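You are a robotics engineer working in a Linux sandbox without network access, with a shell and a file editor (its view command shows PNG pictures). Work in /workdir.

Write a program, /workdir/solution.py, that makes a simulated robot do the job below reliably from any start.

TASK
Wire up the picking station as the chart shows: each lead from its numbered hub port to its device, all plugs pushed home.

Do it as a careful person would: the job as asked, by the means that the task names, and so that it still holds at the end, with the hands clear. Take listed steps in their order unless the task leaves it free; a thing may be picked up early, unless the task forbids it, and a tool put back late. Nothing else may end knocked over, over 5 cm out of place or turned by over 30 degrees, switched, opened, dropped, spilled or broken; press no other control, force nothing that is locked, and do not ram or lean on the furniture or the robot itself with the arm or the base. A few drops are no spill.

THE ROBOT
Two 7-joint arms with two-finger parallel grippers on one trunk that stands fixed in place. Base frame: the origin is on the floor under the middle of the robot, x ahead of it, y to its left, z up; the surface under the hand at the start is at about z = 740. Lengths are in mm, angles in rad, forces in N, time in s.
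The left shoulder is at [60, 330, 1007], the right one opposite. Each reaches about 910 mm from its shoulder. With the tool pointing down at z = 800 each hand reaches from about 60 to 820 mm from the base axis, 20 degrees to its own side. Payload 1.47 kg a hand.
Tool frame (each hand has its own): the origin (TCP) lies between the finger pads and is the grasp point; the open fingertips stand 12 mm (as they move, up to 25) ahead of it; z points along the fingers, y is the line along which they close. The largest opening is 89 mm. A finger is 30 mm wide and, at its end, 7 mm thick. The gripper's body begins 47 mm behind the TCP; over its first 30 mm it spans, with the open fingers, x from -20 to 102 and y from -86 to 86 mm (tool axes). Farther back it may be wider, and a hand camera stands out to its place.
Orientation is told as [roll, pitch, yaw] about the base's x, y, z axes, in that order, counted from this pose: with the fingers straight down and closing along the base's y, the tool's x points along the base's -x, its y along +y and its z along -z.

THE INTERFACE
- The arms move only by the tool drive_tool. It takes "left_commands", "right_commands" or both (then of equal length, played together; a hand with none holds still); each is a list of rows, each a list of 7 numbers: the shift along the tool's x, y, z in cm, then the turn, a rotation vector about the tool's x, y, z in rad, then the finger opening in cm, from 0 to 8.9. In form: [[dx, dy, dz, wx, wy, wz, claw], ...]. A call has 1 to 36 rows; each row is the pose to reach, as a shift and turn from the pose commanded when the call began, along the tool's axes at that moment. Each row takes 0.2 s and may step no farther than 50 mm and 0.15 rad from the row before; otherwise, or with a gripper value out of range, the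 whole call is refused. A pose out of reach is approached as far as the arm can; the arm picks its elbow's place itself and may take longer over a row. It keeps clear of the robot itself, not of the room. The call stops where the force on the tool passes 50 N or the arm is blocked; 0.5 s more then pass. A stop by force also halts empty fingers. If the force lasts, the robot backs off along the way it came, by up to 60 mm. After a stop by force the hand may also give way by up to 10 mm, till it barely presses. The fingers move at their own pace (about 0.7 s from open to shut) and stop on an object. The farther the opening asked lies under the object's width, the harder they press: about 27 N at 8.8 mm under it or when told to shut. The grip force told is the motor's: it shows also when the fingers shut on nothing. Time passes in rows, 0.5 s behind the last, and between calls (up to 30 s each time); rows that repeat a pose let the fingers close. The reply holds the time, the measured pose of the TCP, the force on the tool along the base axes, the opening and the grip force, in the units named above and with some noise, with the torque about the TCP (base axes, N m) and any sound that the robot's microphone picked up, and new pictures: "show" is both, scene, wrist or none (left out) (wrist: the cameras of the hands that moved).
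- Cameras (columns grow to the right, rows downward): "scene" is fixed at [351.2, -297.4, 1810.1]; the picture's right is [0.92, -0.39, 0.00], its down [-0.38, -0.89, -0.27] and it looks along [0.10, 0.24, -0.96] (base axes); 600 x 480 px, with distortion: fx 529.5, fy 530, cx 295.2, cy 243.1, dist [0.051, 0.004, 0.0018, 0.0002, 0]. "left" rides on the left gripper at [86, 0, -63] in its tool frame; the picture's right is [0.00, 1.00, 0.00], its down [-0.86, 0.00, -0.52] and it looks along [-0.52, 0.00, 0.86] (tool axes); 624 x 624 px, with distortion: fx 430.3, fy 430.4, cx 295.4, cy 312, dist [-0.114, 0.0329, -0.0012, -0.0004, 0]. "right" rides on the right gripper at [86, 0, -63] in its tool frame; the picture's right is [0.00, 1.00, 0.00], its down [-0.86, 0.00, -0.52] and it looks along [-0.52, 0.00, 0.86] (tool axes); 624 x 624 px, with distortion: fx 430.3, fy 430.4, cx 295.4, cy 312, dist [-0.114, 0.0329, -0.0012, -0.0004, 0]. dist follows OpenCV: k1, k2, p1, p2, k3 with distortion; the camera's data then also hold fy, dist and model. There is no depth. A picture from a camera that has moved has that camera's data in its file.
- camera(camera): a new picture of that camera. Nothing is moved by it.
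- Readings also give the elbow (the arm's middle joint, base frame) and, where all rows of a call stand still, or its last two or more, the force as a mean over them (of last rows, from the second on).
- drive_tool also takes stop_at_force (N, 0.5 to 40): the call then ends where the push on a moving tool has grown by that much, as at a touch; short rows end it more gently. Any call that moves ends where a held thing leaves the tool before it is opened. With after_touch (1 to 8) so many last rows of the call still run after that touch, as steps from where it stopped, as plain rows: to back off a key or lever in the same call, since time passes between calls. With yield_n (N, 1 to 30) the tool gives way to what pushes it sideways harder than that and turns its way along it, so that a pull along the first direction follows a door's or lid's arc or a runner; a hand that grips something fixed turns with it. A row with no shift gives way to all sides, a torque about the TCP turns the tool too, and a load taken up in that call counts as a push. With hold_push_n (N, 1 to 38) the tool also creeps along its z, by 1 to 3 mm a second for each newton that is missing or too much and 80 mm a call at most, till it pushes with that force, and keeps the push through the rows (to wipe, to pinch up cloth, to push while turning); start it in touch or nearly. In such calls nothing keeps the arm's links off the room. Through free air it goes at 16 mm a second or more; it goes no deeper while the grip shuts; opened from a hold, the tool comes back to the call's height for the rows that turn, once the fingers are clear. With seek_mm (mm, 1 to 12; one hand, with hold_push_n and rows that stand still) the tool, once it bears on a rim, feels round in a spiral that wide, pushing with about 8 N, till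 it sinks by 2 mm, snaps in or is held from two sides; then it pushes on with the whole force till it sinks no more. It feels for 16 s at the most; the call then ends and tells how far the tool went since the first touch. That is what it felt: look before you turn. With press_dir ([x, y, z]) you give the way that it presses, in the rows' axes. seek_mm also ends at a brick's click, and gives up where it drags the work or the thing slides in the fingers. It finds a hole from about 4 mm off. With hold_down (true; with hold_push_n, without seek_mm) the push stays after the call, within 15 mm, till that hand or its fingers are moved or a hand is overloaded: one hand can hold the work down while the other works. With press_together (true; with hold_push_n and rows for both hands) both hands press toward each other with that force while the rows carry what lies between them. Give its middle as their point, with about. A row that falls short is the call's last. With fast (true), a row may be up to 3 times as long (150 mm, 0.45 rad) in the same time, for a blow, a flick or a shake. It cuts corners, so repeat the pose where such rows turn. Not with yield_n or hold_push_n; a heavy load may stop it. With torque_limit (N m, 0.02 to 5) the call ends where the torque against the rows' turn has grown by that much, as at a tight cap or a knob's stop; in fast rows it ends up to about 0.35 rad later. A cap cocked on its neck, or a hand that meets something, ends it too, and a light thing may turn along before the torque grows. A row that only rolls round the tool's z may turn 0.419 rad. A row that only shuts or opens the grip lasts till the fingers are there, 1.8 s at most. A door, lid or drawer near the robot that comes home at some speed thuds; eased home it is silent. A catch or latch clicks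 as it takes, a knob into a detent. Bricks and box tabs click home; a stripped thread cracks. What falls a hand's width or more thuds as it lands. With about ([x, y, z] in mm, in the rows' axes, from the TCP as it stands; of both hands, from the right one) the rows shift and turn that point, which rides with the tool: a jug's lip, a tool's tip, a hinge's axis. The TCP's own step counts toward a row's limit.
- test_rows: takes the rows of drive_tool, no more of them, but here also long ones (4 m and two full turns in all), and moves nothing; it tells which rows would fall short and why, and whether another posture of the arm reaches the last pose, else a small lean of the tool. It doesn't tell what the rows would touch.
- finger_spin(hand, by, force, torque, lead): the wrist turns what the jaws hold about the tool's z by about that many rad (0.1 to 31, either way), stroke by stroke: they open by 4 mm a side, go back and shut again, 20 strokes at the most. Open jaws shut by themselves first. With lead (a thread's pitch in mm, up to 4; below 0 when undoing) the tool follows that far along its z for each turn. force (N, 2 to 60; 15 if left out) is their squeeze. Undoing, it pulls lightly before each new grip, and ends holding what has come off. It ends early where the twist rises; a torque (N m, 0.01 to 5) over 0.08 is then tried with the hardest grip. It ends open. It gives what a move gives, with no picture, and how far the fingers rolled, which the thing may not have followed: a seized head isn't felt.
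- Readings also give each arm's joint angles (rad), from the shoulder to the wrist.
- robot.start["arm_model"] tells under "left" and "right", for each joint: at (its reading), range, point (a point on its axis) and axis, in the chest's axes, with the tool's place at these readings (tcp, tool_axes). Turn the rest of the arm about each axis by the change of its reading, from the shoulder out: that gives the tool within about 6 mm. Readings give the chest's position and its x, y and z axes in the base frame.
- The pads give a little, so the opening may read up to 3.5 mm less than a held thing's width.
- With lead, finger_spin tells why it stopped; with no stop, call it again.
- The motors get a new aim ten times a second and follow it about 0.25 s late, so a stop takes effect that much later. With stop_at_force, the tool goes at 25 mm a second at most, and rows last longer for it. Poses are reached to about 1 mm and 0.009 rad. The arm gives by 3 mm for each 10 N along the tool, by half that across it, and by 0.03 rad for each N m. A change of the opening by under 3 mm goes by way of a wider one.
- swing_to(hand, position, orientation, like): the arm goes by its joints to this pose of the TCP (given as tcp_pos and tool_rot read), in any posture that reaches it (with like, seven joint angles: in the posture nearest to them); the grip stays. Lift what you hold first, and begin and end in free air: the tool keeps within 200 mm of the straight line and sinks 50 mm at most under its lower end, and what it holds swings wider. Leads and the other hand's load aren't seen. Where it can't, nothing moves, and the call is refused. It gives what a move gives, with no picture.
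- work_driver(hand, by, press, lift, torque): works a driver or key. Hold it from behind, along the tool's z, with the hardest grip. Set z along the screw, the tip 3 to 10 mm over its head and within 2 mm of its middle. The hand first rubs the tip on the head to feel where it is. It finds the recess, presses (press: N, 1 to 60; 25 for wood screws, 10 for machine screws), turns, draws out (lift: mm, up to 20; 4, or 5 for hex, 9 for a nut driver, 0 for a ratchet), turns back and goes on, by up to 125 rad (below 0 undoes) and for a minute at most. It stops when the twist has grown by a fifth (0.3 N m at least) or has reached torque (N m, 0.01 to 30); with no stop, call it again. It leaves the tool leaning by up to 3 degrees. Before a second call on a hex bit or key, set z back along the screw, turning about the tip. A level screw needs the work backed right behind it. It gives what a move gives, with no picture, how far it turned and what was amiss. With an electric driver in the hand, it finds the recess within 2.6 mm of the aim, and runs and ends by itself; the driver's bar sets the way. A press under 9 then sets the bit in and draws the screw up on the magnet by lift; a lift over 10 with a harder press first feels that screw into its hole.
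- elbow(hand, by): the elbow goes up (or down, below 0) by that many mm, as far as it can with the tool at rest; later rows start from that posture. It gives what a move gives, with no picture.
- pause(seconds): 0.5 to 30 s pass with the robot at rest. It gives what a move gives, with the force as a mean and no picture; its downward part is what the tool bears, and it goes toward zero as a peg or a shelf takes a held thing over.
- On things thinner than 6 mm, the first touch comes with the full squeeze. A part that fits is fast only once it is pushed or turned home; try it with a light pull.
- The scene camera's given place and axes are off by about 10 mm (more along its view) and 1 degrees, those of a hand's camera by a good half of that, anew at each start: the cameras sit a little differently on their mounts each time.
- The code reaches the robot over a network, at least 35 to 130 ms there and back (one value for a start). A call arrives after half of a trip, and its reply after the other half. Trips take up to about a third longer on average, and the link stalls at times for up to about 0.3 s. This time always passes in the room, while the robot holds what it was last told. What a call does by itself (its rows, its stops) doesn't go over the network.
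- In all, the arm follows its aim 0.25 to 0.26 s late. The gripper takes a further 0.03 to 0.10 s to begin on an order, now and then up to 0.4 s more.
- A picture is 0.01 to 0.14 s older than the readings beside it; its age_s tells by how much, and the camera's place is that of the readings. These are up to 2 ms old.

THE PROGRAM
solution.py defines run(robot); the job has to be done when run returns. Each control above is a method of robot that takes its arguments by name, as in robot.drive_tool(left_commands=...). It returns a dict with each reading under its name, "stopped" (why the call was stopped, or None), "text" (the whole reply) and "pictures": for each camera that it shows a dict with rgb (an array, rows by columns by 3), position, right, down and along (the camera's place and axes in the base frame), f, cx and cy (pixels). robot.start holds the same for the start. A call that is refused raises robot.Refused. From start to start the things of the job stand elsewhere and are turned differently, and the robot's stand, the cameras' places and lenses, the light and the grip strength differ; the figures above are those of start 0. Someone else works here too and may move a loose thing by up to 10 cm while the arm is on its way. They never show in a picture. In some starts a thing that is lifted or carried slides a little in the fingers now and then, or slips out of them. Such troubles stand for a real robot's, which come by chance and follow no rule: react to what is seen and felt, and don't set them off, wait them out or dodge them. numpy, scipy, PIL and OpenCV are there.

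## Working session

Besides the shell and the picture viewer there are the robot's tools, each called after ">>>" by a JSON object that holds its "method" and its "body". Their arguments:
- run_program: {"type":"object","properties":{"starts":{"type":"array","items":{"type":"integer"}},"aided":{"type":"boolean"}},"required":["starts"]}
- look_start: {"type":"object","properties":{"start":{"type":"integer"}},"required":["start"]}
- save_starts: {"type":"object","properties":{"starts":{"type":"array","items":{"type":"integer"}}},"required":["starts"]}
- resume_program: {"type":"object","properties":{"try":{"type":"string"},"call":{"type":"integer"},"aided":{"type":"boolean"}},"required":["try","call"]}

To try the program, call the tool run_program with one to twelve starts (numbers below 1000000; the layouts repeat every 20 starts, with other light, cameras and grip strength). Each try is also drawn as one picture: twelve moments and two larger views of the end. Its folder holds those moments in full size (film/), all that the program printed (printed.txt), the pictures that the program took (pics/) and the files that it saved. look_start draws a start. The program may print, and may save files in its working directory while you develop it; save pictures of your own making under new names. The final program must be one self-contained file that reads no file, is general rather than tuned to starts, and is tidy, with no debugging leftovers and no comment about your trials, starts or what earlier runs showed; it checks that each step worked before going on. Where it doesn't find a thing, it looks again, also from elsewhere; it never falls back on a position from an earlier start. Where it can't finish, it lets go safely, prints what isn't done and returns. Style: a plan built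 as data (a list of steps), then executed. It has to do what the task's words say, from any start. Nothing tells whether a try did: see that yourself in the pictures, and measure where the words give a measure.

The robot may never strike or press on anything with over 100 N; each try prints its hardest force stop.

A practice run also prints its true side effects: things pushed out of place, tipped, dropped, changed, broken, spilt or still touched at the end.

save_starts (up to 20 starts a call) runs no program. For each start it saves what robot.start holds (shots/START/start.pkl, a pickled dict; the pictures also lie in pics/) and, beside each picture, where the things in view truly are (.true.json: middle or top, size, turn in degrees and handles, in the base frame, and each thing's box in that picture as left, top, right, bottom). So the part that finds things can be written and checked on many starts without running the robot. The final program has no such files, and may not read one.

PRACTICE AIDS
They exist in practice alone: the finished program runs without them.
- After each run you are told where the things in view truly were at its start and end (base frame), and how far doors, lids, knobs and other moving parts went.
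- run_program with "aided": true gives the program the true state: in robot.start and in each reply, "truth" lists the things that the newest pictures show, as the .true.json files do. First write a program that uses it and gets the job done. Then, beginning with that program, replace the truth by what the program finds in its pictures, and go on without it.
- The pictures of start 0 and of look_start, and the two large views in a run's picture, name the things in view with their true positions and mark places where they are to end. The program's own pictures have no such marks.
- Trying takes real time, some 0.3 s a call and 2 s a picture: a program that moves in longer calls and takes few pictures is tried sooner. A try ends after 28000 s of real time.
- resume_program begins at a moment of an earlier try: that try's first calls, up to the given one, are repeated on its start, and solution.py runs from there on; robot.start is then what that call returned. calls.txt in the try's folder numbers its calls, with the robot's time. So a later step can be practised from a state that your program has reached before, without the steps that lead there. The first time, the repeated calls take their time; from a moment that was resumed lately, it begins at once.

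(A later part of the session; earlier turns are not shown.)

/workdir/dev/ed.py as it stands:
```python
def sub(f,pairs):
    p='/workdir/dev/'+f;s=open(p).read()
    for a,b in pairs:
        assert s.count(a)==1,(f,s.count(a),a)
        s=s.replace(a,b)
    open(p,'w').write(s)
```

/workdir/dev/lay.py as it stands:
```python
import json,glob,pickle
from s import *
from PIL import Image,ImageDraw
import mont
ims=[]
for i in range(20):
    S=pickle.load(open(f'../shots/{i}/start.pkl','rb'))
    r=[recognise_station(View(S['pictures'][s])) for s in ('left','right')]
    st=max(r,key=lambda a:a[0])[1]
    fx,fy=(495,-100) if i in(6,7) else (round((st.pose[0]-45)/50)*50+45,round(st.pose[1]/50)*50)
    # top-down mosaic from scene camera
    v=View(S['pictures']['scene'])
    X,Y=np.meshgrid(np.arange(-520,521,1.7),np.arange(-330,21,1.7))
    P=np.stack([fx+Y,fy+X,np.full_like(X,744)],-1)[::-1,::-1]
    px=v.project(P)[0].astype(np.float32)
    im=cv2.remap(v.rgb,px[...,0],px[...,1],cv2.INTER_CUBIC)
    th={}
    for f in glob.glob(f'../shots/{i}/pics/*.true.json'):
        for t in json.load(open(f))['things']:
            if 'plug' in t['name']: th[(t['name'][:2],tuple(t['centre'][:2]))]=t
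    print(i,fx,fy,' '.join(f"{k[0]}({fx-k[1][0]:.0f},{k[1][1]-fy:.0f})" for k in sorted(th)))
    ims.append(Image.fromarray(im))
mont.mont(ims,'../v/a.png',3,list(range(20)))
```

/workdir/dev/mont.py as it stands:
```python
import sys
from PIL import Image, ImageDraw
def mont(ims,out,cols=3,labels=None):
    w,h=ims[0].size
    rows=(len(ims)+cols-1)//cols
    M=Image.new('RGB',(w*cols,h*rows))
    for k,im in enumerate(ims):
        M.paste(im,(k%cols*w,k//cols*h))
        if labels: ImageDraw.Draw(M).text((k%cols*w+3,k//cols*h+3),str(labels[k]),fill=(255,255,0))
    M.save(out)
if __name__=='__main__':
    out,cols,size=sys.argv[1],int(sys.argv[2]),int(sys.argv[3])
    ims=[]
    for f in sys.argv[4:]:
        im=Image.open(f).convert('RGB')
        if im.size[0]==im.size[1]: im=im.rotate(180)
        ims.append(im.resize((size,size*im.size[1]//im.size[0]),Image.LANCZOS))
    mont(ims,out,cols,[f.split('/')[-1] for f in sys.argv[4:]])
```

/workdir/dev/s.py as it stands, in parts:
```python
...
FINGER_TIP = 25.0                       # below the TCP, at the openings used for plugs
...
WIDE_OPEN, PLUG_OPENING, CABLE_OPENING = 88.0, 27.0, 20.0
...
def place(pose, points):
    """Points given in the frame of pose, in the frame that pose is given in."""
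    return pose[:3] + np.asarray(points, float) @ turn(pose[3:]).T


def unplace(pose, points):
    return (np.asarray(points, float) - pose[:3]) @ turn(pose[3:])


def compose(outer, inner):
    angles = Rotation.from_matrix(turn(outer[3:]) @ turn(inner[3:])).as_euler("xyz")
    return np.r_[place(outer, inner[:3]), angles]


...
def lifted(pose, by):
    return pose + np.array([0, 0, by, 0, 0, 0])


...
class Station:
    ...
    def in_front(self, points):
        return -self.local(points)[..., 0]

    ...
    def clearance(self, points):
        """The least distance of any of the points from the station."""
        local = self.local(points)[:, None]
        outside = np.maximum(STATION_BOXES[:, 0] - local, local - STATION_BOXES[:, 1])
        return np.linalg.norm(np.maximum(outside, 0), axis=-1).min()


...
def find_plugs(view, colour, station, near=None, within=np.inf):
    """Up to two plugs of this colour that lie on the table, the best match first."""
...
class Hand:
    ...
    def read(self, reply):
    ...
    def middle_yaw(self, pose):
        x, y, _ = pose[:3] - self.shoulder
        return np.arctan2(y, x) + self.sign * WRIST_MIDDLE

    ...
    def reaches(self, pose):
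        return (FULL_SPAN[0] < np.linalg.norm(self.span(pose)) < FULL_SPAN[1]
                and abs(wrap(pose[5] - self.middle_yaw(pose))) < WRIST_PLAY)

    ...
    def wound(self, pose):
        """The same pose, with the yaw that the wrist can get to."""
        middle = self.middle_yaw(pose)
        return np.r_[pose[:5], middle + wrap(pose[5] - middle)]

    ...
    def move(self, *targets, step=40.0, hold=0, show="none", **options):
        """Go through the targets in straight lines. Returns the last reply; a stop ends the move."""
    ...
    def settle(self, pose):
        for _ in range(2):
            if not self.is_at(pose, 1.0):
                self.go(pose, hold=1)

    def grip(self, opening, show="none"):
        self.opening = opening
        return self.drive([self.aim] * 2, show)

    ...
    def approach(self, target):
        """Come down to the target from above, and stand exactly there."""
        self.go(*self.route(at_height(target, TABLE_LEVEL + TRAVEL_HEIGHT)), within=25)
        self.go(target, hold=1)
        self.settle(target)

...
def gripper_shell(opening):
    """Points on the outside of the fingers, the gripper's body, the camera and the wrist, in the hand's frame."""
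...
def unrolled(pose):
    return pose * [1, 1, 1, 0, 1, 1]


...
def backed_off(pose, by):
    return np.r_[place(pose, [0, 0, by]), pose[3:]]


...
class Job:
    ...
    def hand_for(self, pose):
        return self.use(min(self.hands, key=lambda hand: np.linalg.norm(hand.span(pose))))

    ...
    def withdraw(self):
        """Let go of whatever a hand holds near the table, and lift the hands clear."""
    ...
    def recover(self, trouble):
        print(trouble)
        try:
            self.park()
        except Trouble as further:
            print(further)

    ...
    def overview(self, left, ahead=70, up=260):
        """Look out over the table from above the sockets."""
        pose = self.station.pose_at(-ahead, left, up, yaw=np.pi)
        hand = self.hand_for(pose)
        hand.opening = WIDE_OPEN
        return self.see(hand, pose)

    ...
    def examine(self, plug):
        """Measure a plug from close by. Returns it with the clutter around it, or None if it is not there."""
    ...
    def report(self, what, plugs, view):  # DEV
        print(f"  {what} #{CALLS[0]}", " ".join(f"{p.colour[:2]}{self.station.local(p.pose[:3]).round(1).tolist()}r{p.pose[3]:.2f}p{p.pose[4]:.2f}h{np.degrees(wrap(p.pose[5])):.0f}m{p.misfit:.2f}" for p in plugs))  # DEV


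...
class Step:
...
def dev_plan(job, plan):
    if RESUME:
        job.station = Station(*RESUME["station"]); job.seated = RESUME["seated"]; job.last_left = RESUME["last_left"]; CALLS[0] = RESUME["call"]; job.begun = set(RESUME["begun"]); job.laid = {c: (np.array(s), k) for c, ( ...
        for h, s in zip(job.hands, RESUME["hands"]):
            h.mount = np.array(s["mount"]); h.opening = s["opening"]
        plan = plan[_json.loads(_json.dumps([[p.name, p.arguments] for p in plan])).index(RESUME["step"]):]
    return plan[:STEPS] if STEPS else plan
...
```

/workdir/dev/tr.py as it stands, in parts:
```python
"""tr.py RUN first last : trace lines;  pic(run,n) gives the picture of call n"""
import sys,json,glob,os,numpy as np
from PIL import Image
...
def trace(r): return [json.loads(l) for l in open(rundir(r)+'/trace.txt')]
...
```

```bash
cd /workdir/dev; python3 lay.py
```

```text
0 645 -50 bl(228,253) bl(188,272) gr(248,40) gr(211,16) or(137,21) or(93,26) re(74,179) re(31,175) wh(268,-240) wh(224,-234)
1 645 -50 bl(233,242) bl(190,252) gr(220,-105) gr(180,-123) or(136,59) or(93,50) re(87,188) re(49,208) wh(274,-202) wh(231,-191)
2 595 -50 bl(262,154) bl(220,143) gr(247,-99) gr(206,-82) or(79,104) or(36,94) re(73,258) re(30,265) wh(248,-255) wh(205,-248)
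3 595 50 bl(231,200) bl(190,180) gr(264,13) gr(220,11) or(61,92) or(21,74) re(96,232) re(54,249) wh(249,-123) wh(206,-113)
4 545 0 bl(235,217) bl(193,228) gr(261,-24) gr(219,-36) or(165,-6) or(127,15) re(86,234) re(44,247) wh(228,-243) wh(185,-233)
5 545 -50 bl(227,169) bl(184,164) gr(232,-55) gr(201,-54) or(85,109) or(47,87) re(110,229) re(91,236) wh(252,-200) wh(210,-189)
6 495 -100 bl(262,160) bl(235,160) gr(246,-134) gr(204,-120) or(162,26) or(122,7) re(160,215) re(123,216) wh(229,-229) wh(185,-221)
7 495 -100 bl(255,197) bl(212,185) gr(260,-89) gr(218,-77) or(168,89) or(125,82) re(90,227) re(48,213) wh(231,-164) wh(187,-161)
8 545 -100 bl(267,163) bl(227,145) gr(214,-97) gr(177,-73) or(142,144) or(98,145) re(77,243) re(33,242) wh(244,-195) wh(201,-186)
9 595 -50 bl(225,201) bl(181,204) gr(279,-27) gr(236,-34) or(154,-23) or(110,-15) re(89,240) re(49,221) wh(237,-178) wh(194,-186)
10 595 0 bl(254,175) bl(212,162) gr(248,-64) gr(204,-67) or(96,19) or(52,23) re(55,127) re(15,144) wh(236,-247) wh(192,-249)
11 595 -50 bl(258,189) bl(216,203) gr(264,-2) gr(221,7) or(98,96) or(55,106) re(103,202) re(60,206) wh(256,-128) wh(218,-150)
12 545 -100 bl(260,214) bl(225,187) gr(223,-111) gr(167,-124) or(124,102) or(84,86) re(120,251) re(69,283) wh(249,-196) wh(207,-209)
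13 545 -50 bl(242,209) bl(198,202) gr(272,-35) gr(228,-41) or(77,26) or(34,16) re(70,191) re(26,191) wh(232,-208) wh(192,-227)
14 545 0 bl(252,253) bl(210,243) gr(266,-74) gr(222,-79) or(181,-9) or(138,-4) re(134,171) re(91,167) wh(285,-210) wh(241,-210)
15 645 -100 bl(276,225) bl(232,219) gr(269,21) gr(228,3) or(106,55) or(71,28) re(109,191) re(67,206) wh(222,-130) wh(179,-119)
16 595 -50 bl(257,142) bl(214,136) gr(171,-27) gr(127,-32) or(115,72) or(71,75) re(138,253) re(100,275) wh(257,-141) wh(214,-149)
17 595 -50 bl(235,246) bl(192,243) gr(255,-32) gr(212,-24) or(114,180) or(70,175) re(196,176) re(153,167) wh(257,-250) wh(214,-259)
18 595 -100 bl(259,244) bl(215,244) gr(216,-63) gr(175,-48) or(134,176) or(91,167) re(94,284) re(55,264) wh(214,-307) wh(173,-292)
19 545 -150 bl(231,280) bl(188,289) gr(237,-87) gr(193,-88) or(137,105) or(94,93) re(141,186) re(106,212) wh(227,-196) wh(183,-192)
```

View /workdir/v/a.png

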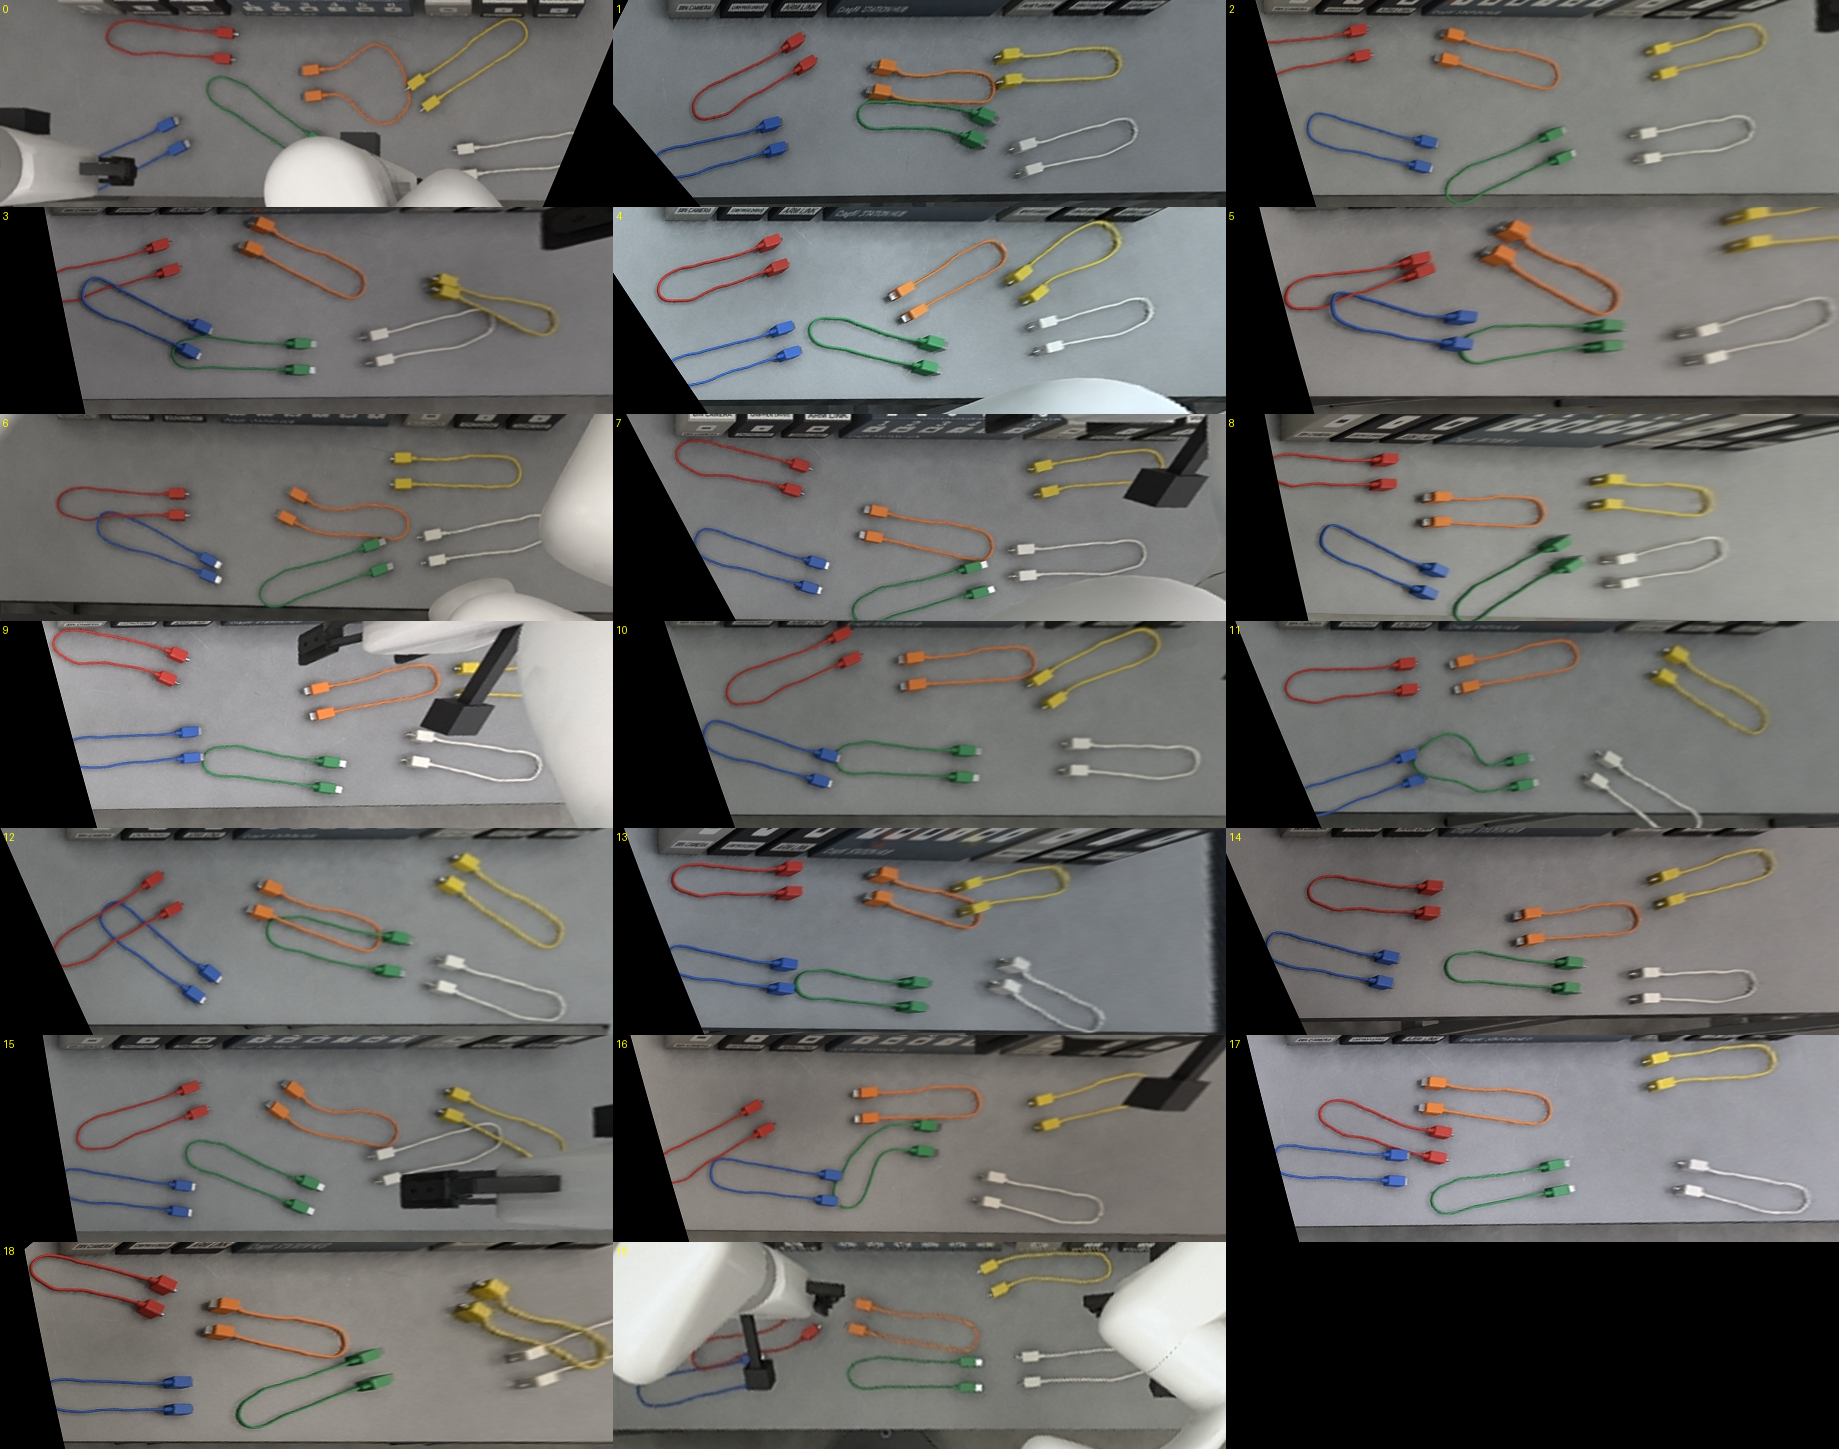

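```bash
cd /workdir/dev; cat build.py; cat > exp1.py <<'E'

def experiment(job):
    st = job.station
    def inner(colour, left):
        view = job.overview(left)
        plugs = find_plugs(view, colour, st); job.report("overview", plugs, view)
        return job.examine(min(plugs, key=lambda p: st.in_front(p.pose[:3])))[0]
    def slide(colour, left, force, by):
        plug = inner(colour, left)
        pose = np.r_[plug.pose[:2] - 6 * st.inward[:2], st.table + 13 + FINGER_TIP, 0, 0, st.heading]
        hand = job.hand_for(pose)
        if not hand.reaches(pose): print("not reach", hand.middle_yaw(pose))
        hand.opening = 0
        hand.approach(lifted(pose, 15))
        r = hand.move(lifted(pose, -4), step=1.5, hold=2, stop_at_force=force)
        print("touch", hand.pose - hand.wound(pose), hand.force, r["stopped"])
        r = hand.move(hand.pose + np.r_[-by * st.inward, 0, 0, 0], step=4, hold=1, hold_push_n=force, show="wrist")
        print("slid", hand.pose - hand.wound(pose), hand.force, r["stopped"])
        hand.move(lifted(hand.pose, 90))
        hand.opening = PLUG_OPENING
        inner(colour, left)
    def ends(colour, left, aside, lean, by):
        plug = inner(colour, left)
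        sign = np.sign(unplace(plug.pose, plug.pose[:3] - st.inward)[1])
        pose = compose(unrolled(plug.pose), np.array([4, sign * aside, 0, 0, 0, -sign * np.pi / 2]))
        pose[3:5] = 0, -lean
        depth = (5.7 - 15 * np.sin(lean)) / np.cos(lean)
        pose = backed_off(pose, FINGER_TIP - depth)
        hand = job.hand_for(pose)
        print("ends", pose, hand.reaches(pose), st.clearance(place(pose, gripper_shell(50))))
        hand.opening = 50
        hand.approach(backed_off(pose, 20))
        hand.move(pose, step=5, hold=1, stop_at_force=6); hand.settle(pose)
        hand.view()
        hand.grip(0, "wrist")
        print("gripped", hand.pose - hand.wound(pose), hand.width, hand.force)
        r = hand.move(pose + np.r_[-by * st.inward + [0, 0, 1], 0, 0, 0], step=5, hold=1, stop_at_force=6, show="wrist")
        print("slid", hand.pose - hand.wound(pose), hand.width, hand.force, r["stopped"])
        hand.grip(50)
        job.withdraw()
        inner(colour, left)
    for f, a in ((slide, ("orange", 0, 4, 20)), (ends, ("red", 200, 19.6, 0, 25)), (ends, ("orange", 0, 16.5, 0.32, 15)), (ends, ("red", 200, 19.4, 0.17, 25)), (slide, ("red", 200, 3, 20))):
        try: print("##", f.__name__, a); f(*a)
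        except Trouble as t: job.recover(t)
E
```

```text
"""build.py final | dev [steps [run call]]"""
import sys,json,glob
src=''.join(open(f'/workdir/dev/{p}').read() for p in ('p1_model.py','p2_see.py','p3_hand.py','p4_job.py'))
if sys.argv[1]=='final':
    out='\n'.join(l for l in src.split('\n') if not l.endswith('# DEV'))
    while '\n\n\n\n' in out: out=out.replace('\n\n\n\n','\n\n\n')
else:
    steps=int(sys.argv[2]) if len(sys.argv)>2 else 0
    res=None
    if len(sys.argv)>3:
        d=glob.glob(f'/workdir/runs/{sys.argv[3]}*')[0]
        res=[s for s in map(json.loads,open(d+'/states.txt')) if s['call']==int(sys.argv[4])][-1]
        print(d,res['step'])
    out=src+open('/workdir/dev/p5_dev.py').read()+f'STEPS = {steps}\nRESUME = {res!r}\n'
    open('/workdir/dev/s.py','w').write(out)
open('/workdir/solution.py','w').write(out)
```

```bash
cd /workdir/dev; python3 - <<'E'
from ed import sub
sub('build.py',[("import sys,json,glob","import sys,json,glob,os"),("    open('/workdir/dev/s.py','w')","    out+=open(os.environ['EXP']).read() if 'EXP' in os.environ else 'experiment = None\\n'\n    out+=f'PLAN = {os.environ.get(\"PLAN\")}\\n'\n    open('/workdir/dev/s.py','w')")])
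sub('p5_dev.py',[("""        plan = plan[_json""","""        if experiment:
            experiment(job); return []
        if PLAN: return [Step(p[0], tuple(p[1:])) for p in PLAN]
        plan = plan[_json""")])
E
EXP=exp1.py python3 build.py dev 1 017_start73 56
```

```text
/workdir/runs/017_start73 ['make_room', ['yellow']]
```

>>> {"method": "resume_program", "body": {"try": "017_start73", "call": 56}}

```text
start 73: the program ran to its end; ended at 371 s after 98 calls; force stops 0; side effects: none; picture: runs/018_start73/film.png
truly, at the start (base frame, mm): blue lead middle [344.0, 272.0, 742.0]; blue plug middle [303.0, 159.0, 746.0], turned 171.0 degrees; blue plug middle [347.0, 152.0, 746.0], turned 171.0 degrees; red lead middle [499.0, 260.0, 742.0]; red plug middle [475.0, 141.0, 746.0], turned 179.0 degrees; red plug middle [519.0, 141.0, 746.0], turned 179.0 degrees; green lead middle [309.0, 32.0, 742.0]; green plug middle [273.0, -85.0, 746.0], turned 173.0 degrees; green plug middle [317.0, -91.0, 746.0], turned 173.0 degrees; orange lead middle [462.0, -144.0, 742.0]; orange plug middle [468.0, -24.0, 746.0], turned -14.0 degrees; orange plug middle [511.0, -34.0, 746.0], turned -13.0 degrees; white lead middle [282.0, -377.0, 742.0]; white plug middle [313.0, -258.0, 746.0], turned -25.0 degrees; white plug middle [353.0, -277.0, 746.0], turned -25.0 degrees; yellow lead middle [503.0, -313.0, 742.0]
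truly, at the end (base frame, mm): blue lead middle [344.0, 272.0, 742.0]; blue plug middle [303.0, 159.0, 746.0], turned 171.0 degrees; blue plug middle [347.0, 152.0, 746.0], turned 171.0 degrees; red lead middle [475.0, 255.0, 742.0]; red plug middle [423.0, 148.0, 746.0], turned 165.0 degrees; red plug middle [459.0, 135.0, 746.0], turned 165.0 degrees; green lead middle [309.0, 32.0, 742.0]; green plug middle [273.0, -85.0, 746.0], turned 173.0 degrees; green plug middle [317.0, -91.0, 746.0], turned 173.0 degrees; orange lead middle [455.0, -146.0, 742.0]; orange plug middle [450.0, -26.0, 746.0], turned -13.0 degrees; orange plug middle [503.0, -33.0, 746.0], turned -10.0 degrees; white lead middle [282.0, -377.0, 742.0]; white plug middle [313.0, -258.0, 746.0], turned -25.0 degrees; white plug middle [353.0, -277.0, 746.0], turned -25.0 degrees; yellow lead middle [503.0, -313.0, 742.0]
0.  ] 27.9 [ 0.1 -0.2  0.7] None
  overview #88 re[-50.0, 187.9, 6.5]r0.00p0.00h-92m0.16 re[-96.6, 193.5, 6.5]r0.00p0.00h-101m0.16
  close #91 re[-49.6, 188.1, 6.5]r0.00p0.00h-92m0.11 re[-96.4, 193.4, 6.5]r0.00p0.00h-99m0.12
## ends ('orange', 0, 16.5, 0.32, 15)
  overview #93 or[-79.9, 26.5, 6.5]r0.00p0.00h77m0.13 or[-42.3, 16.3, 6.5]r0.00p0.00h79m0.14
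  close #96 or[-41.8, 16.6, 6.5]r0.00p0.00h79m0.12 or[-79.6, 26.8, 6.5]r0.00p0.00h78m0.13
  swing right [ 382.4  -509.1  1078.2    -0.01    0.01   -3.13] [-2.34  0.76  2.25  2.05 -0.56  1.62  0.04]
ends [479.13 -24.02 769.3    0.    -0.32  -0.2 ] True 36.201208469278015
gripped [-0.23  0.52  0.   -0.01 -0.    0.  ] 36.8 [-0.04 -0.24  0.05]
slid [-15.43  -0.38   0.1    0.     0.     0.  ] 36.8 [ 0.2 -0.2 -0.1] None
  overview #113 or[-95.5, 23.7, 6.5]r0.00p0.00h77m0.14 or[-41.9, 17.2, 6.5]r0.00p0.00h79m0.15
  close #116 or[-41.5, 17.0, 6.5]r0.00p0.00h79m0.13 or[-95.2, 23.6, 6.5]r0.00p0.00h78m0.14
## ends ('red', 200, 19.4, 0.17, 25)
  overview #118 re[-50.2, 187.9, 6.5]r0.00p0.00h-93m0.14 re[-96.7, 193.4, 6.5]r0.00p0.00h-101m0.15
  close #121 re[-96.2, 193.5, 6.5]r0.00p0.00h-99m0.12 re[-49.5, 188.2, 6.5]r0.00p0.00h-92m0.13
ends [471.2  135.61 768.03   0.    -0.17  -0.03] False 52.258815370747364
gripped [ 0.3  -0.11 -0.03  0.   -0.   -0.  ] 28.2 [-0.03  0.47  1.28]
slid [-24.6    0.39   1.57   0.     0.    -0.  ] 28.2 [ 0.4 -0.3 -0.7] None
  overview #134 re[-121.6, 198.3, 6.5]r0.00p0.00h-107m0.16 re[-75.2, 185.3, 6.5]r0.00p0.00h-98m0.16
  swing left [ 381.5   513.   1078.9     0.      0.      3.13] [-2.2   0.89  2.22  2.03 -0.67  1.71  0.13]
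  close #139 re[-74.6, 185.5, 6.5]r0.00p0.00h-96m0.12 re[-121.2, 198.5, 6.5]r0.00p0.00h-106m0.12
## slide ('red', 200, 3, 20)
  overview #140 re[-121.7, 198.3, 6.5]r0.00p0.00h-108m0.15 re[-75.1, 185.2, 6.5]r0.00p0.00h-99m0.15
  close #143 re[-74.7, 185.4, 6.5]r0.00p0.00h-96m0.11 re[-121.3, 198.3, 6.5]r0.00p0.00h-105m0.12
not reach 2.6016925542026663
touch [ 0.87 -1.31 -0.75 -0.   -0.    0.  ] [-0.5  0.1  0.8] stopped in row 13 (left hand): the force on the tool changed by as much as was asked; the commanded pose now lies on the row's line, as far along as the tool got
slid [-18.03  -1.21  -0.95   0.    -0.    -0.  ] [ 2.  -0.1  2.2] None
  overview #151 re[-121.9, 198.2, 6.5]r0.00p0.00h-108m0.13 re[-86.0, 184.9, 6.5]r0.00p0.00h-106m0.15
  close #154 re[-85.1, 185.0, 6.5]r0.00p0.00h-105m0.11 re[-121.1, 198.3, 6.5]r0.00p0.00h-106m0.12
== end () call 154 t 370.7
seated {}
```

```bash
cd /workdir/dev; head -16 ../runs/018_start73/printed.txt | cut -c1-200; python3 - <<'E'
import tr
for t in tr.trace('018_start73'):
    if t['opt'].get('show')=='wrist' or t['name']=='camera': print(t['n'],end=' ')
E
python3 tr.py pics 018_start73 600 83 84 85 108 109 110
```

```text
## slide ('orange', 0, 4, 20)
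  overview #57 or[-34.2, 15.4, 6.5]r0.00p0.00h75m0.14 or[-76.7, 26.2, 6.5]r0.00p0.00h78m0.15
  close #60 or[-33.6, 15.0, 6.5]r0.00p0.00h76m0.12 or[-76.4, 26.0, 6.5]r0.00p0.00h77m0.12
touch [ 0.39  1.38 -0.65  0.    0.    0.  ] [-0.2  0.2  0.8] stopped in row 12 (right hand): the force on the tool changed by as much as was asked; the commanded pose now lies on the row's line, as fa
slid [-18.31   1.98  -0.65   0.     0.    -0.01] [ 2.2 -0.6  4.6] None
  overview #69 or[-80.1, 26.7, 6.5]r0.00p0.00h78m0.14 or[-42.5, 16.7, 6.5]r0.00p0.00h80m0.16
  close #72 or[-79.4, 26.7, 6.5]r0.00p0.00h78m0.12 or[-41.7, 16.7, 6.5]r0.00p0.00h79m0.12
## ends ('red', 200, 19.6, 0, 25)
  overview #74 re[-25.5, 191.1, 6.5]r0.00p0.00h-92m0.12 re[-69.7, 191.7, 6.5]r0.00p0.00h-93m0.17
  close #77 re[-25.5, 190.8, 6.5]r0.00p0.00h-90m0.12 re[-69.6, 191.5, 6.5]r0.00p0.00h-92m0.13
ends [498.75 137.66 765.85   0.     0.    -0.01] False 22.78276644951843
gripped [-0.15 -0.26  0.35 -0.   -0.    0.  ] 27.9 [-0.01 -0.08  0.29]
slid [-25.35   0.34   0.45  -0.    -0.     0.  ] 27.9 [ 0.1 -0.2  0.7] None
  overview #88 re[-50.0, 187.9, 6.5]r0.00p0.00h-92m0.16 re[-96.6, 193.5, 6.5]r0.00p0.00h-101m0.16
  close #91 re[-49.6, 188.1, 6.5]r0.00p0.00h-92m0.11 re[-96.4, 193.4, 6.5]r0.00p0.00h-99m0.12
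## ends ('orange', 0, 16.5, 0.32, 15)
57 58 59 60 66 69 70 71 72 74 75 76 77 82 83 84 88 89 90 91 93 94 95 96 107 108 109 113 114 115 116 118 119 120 121 128 129 130 134 137 138 139 140 141 142 143 148 151 152 153 154 
```

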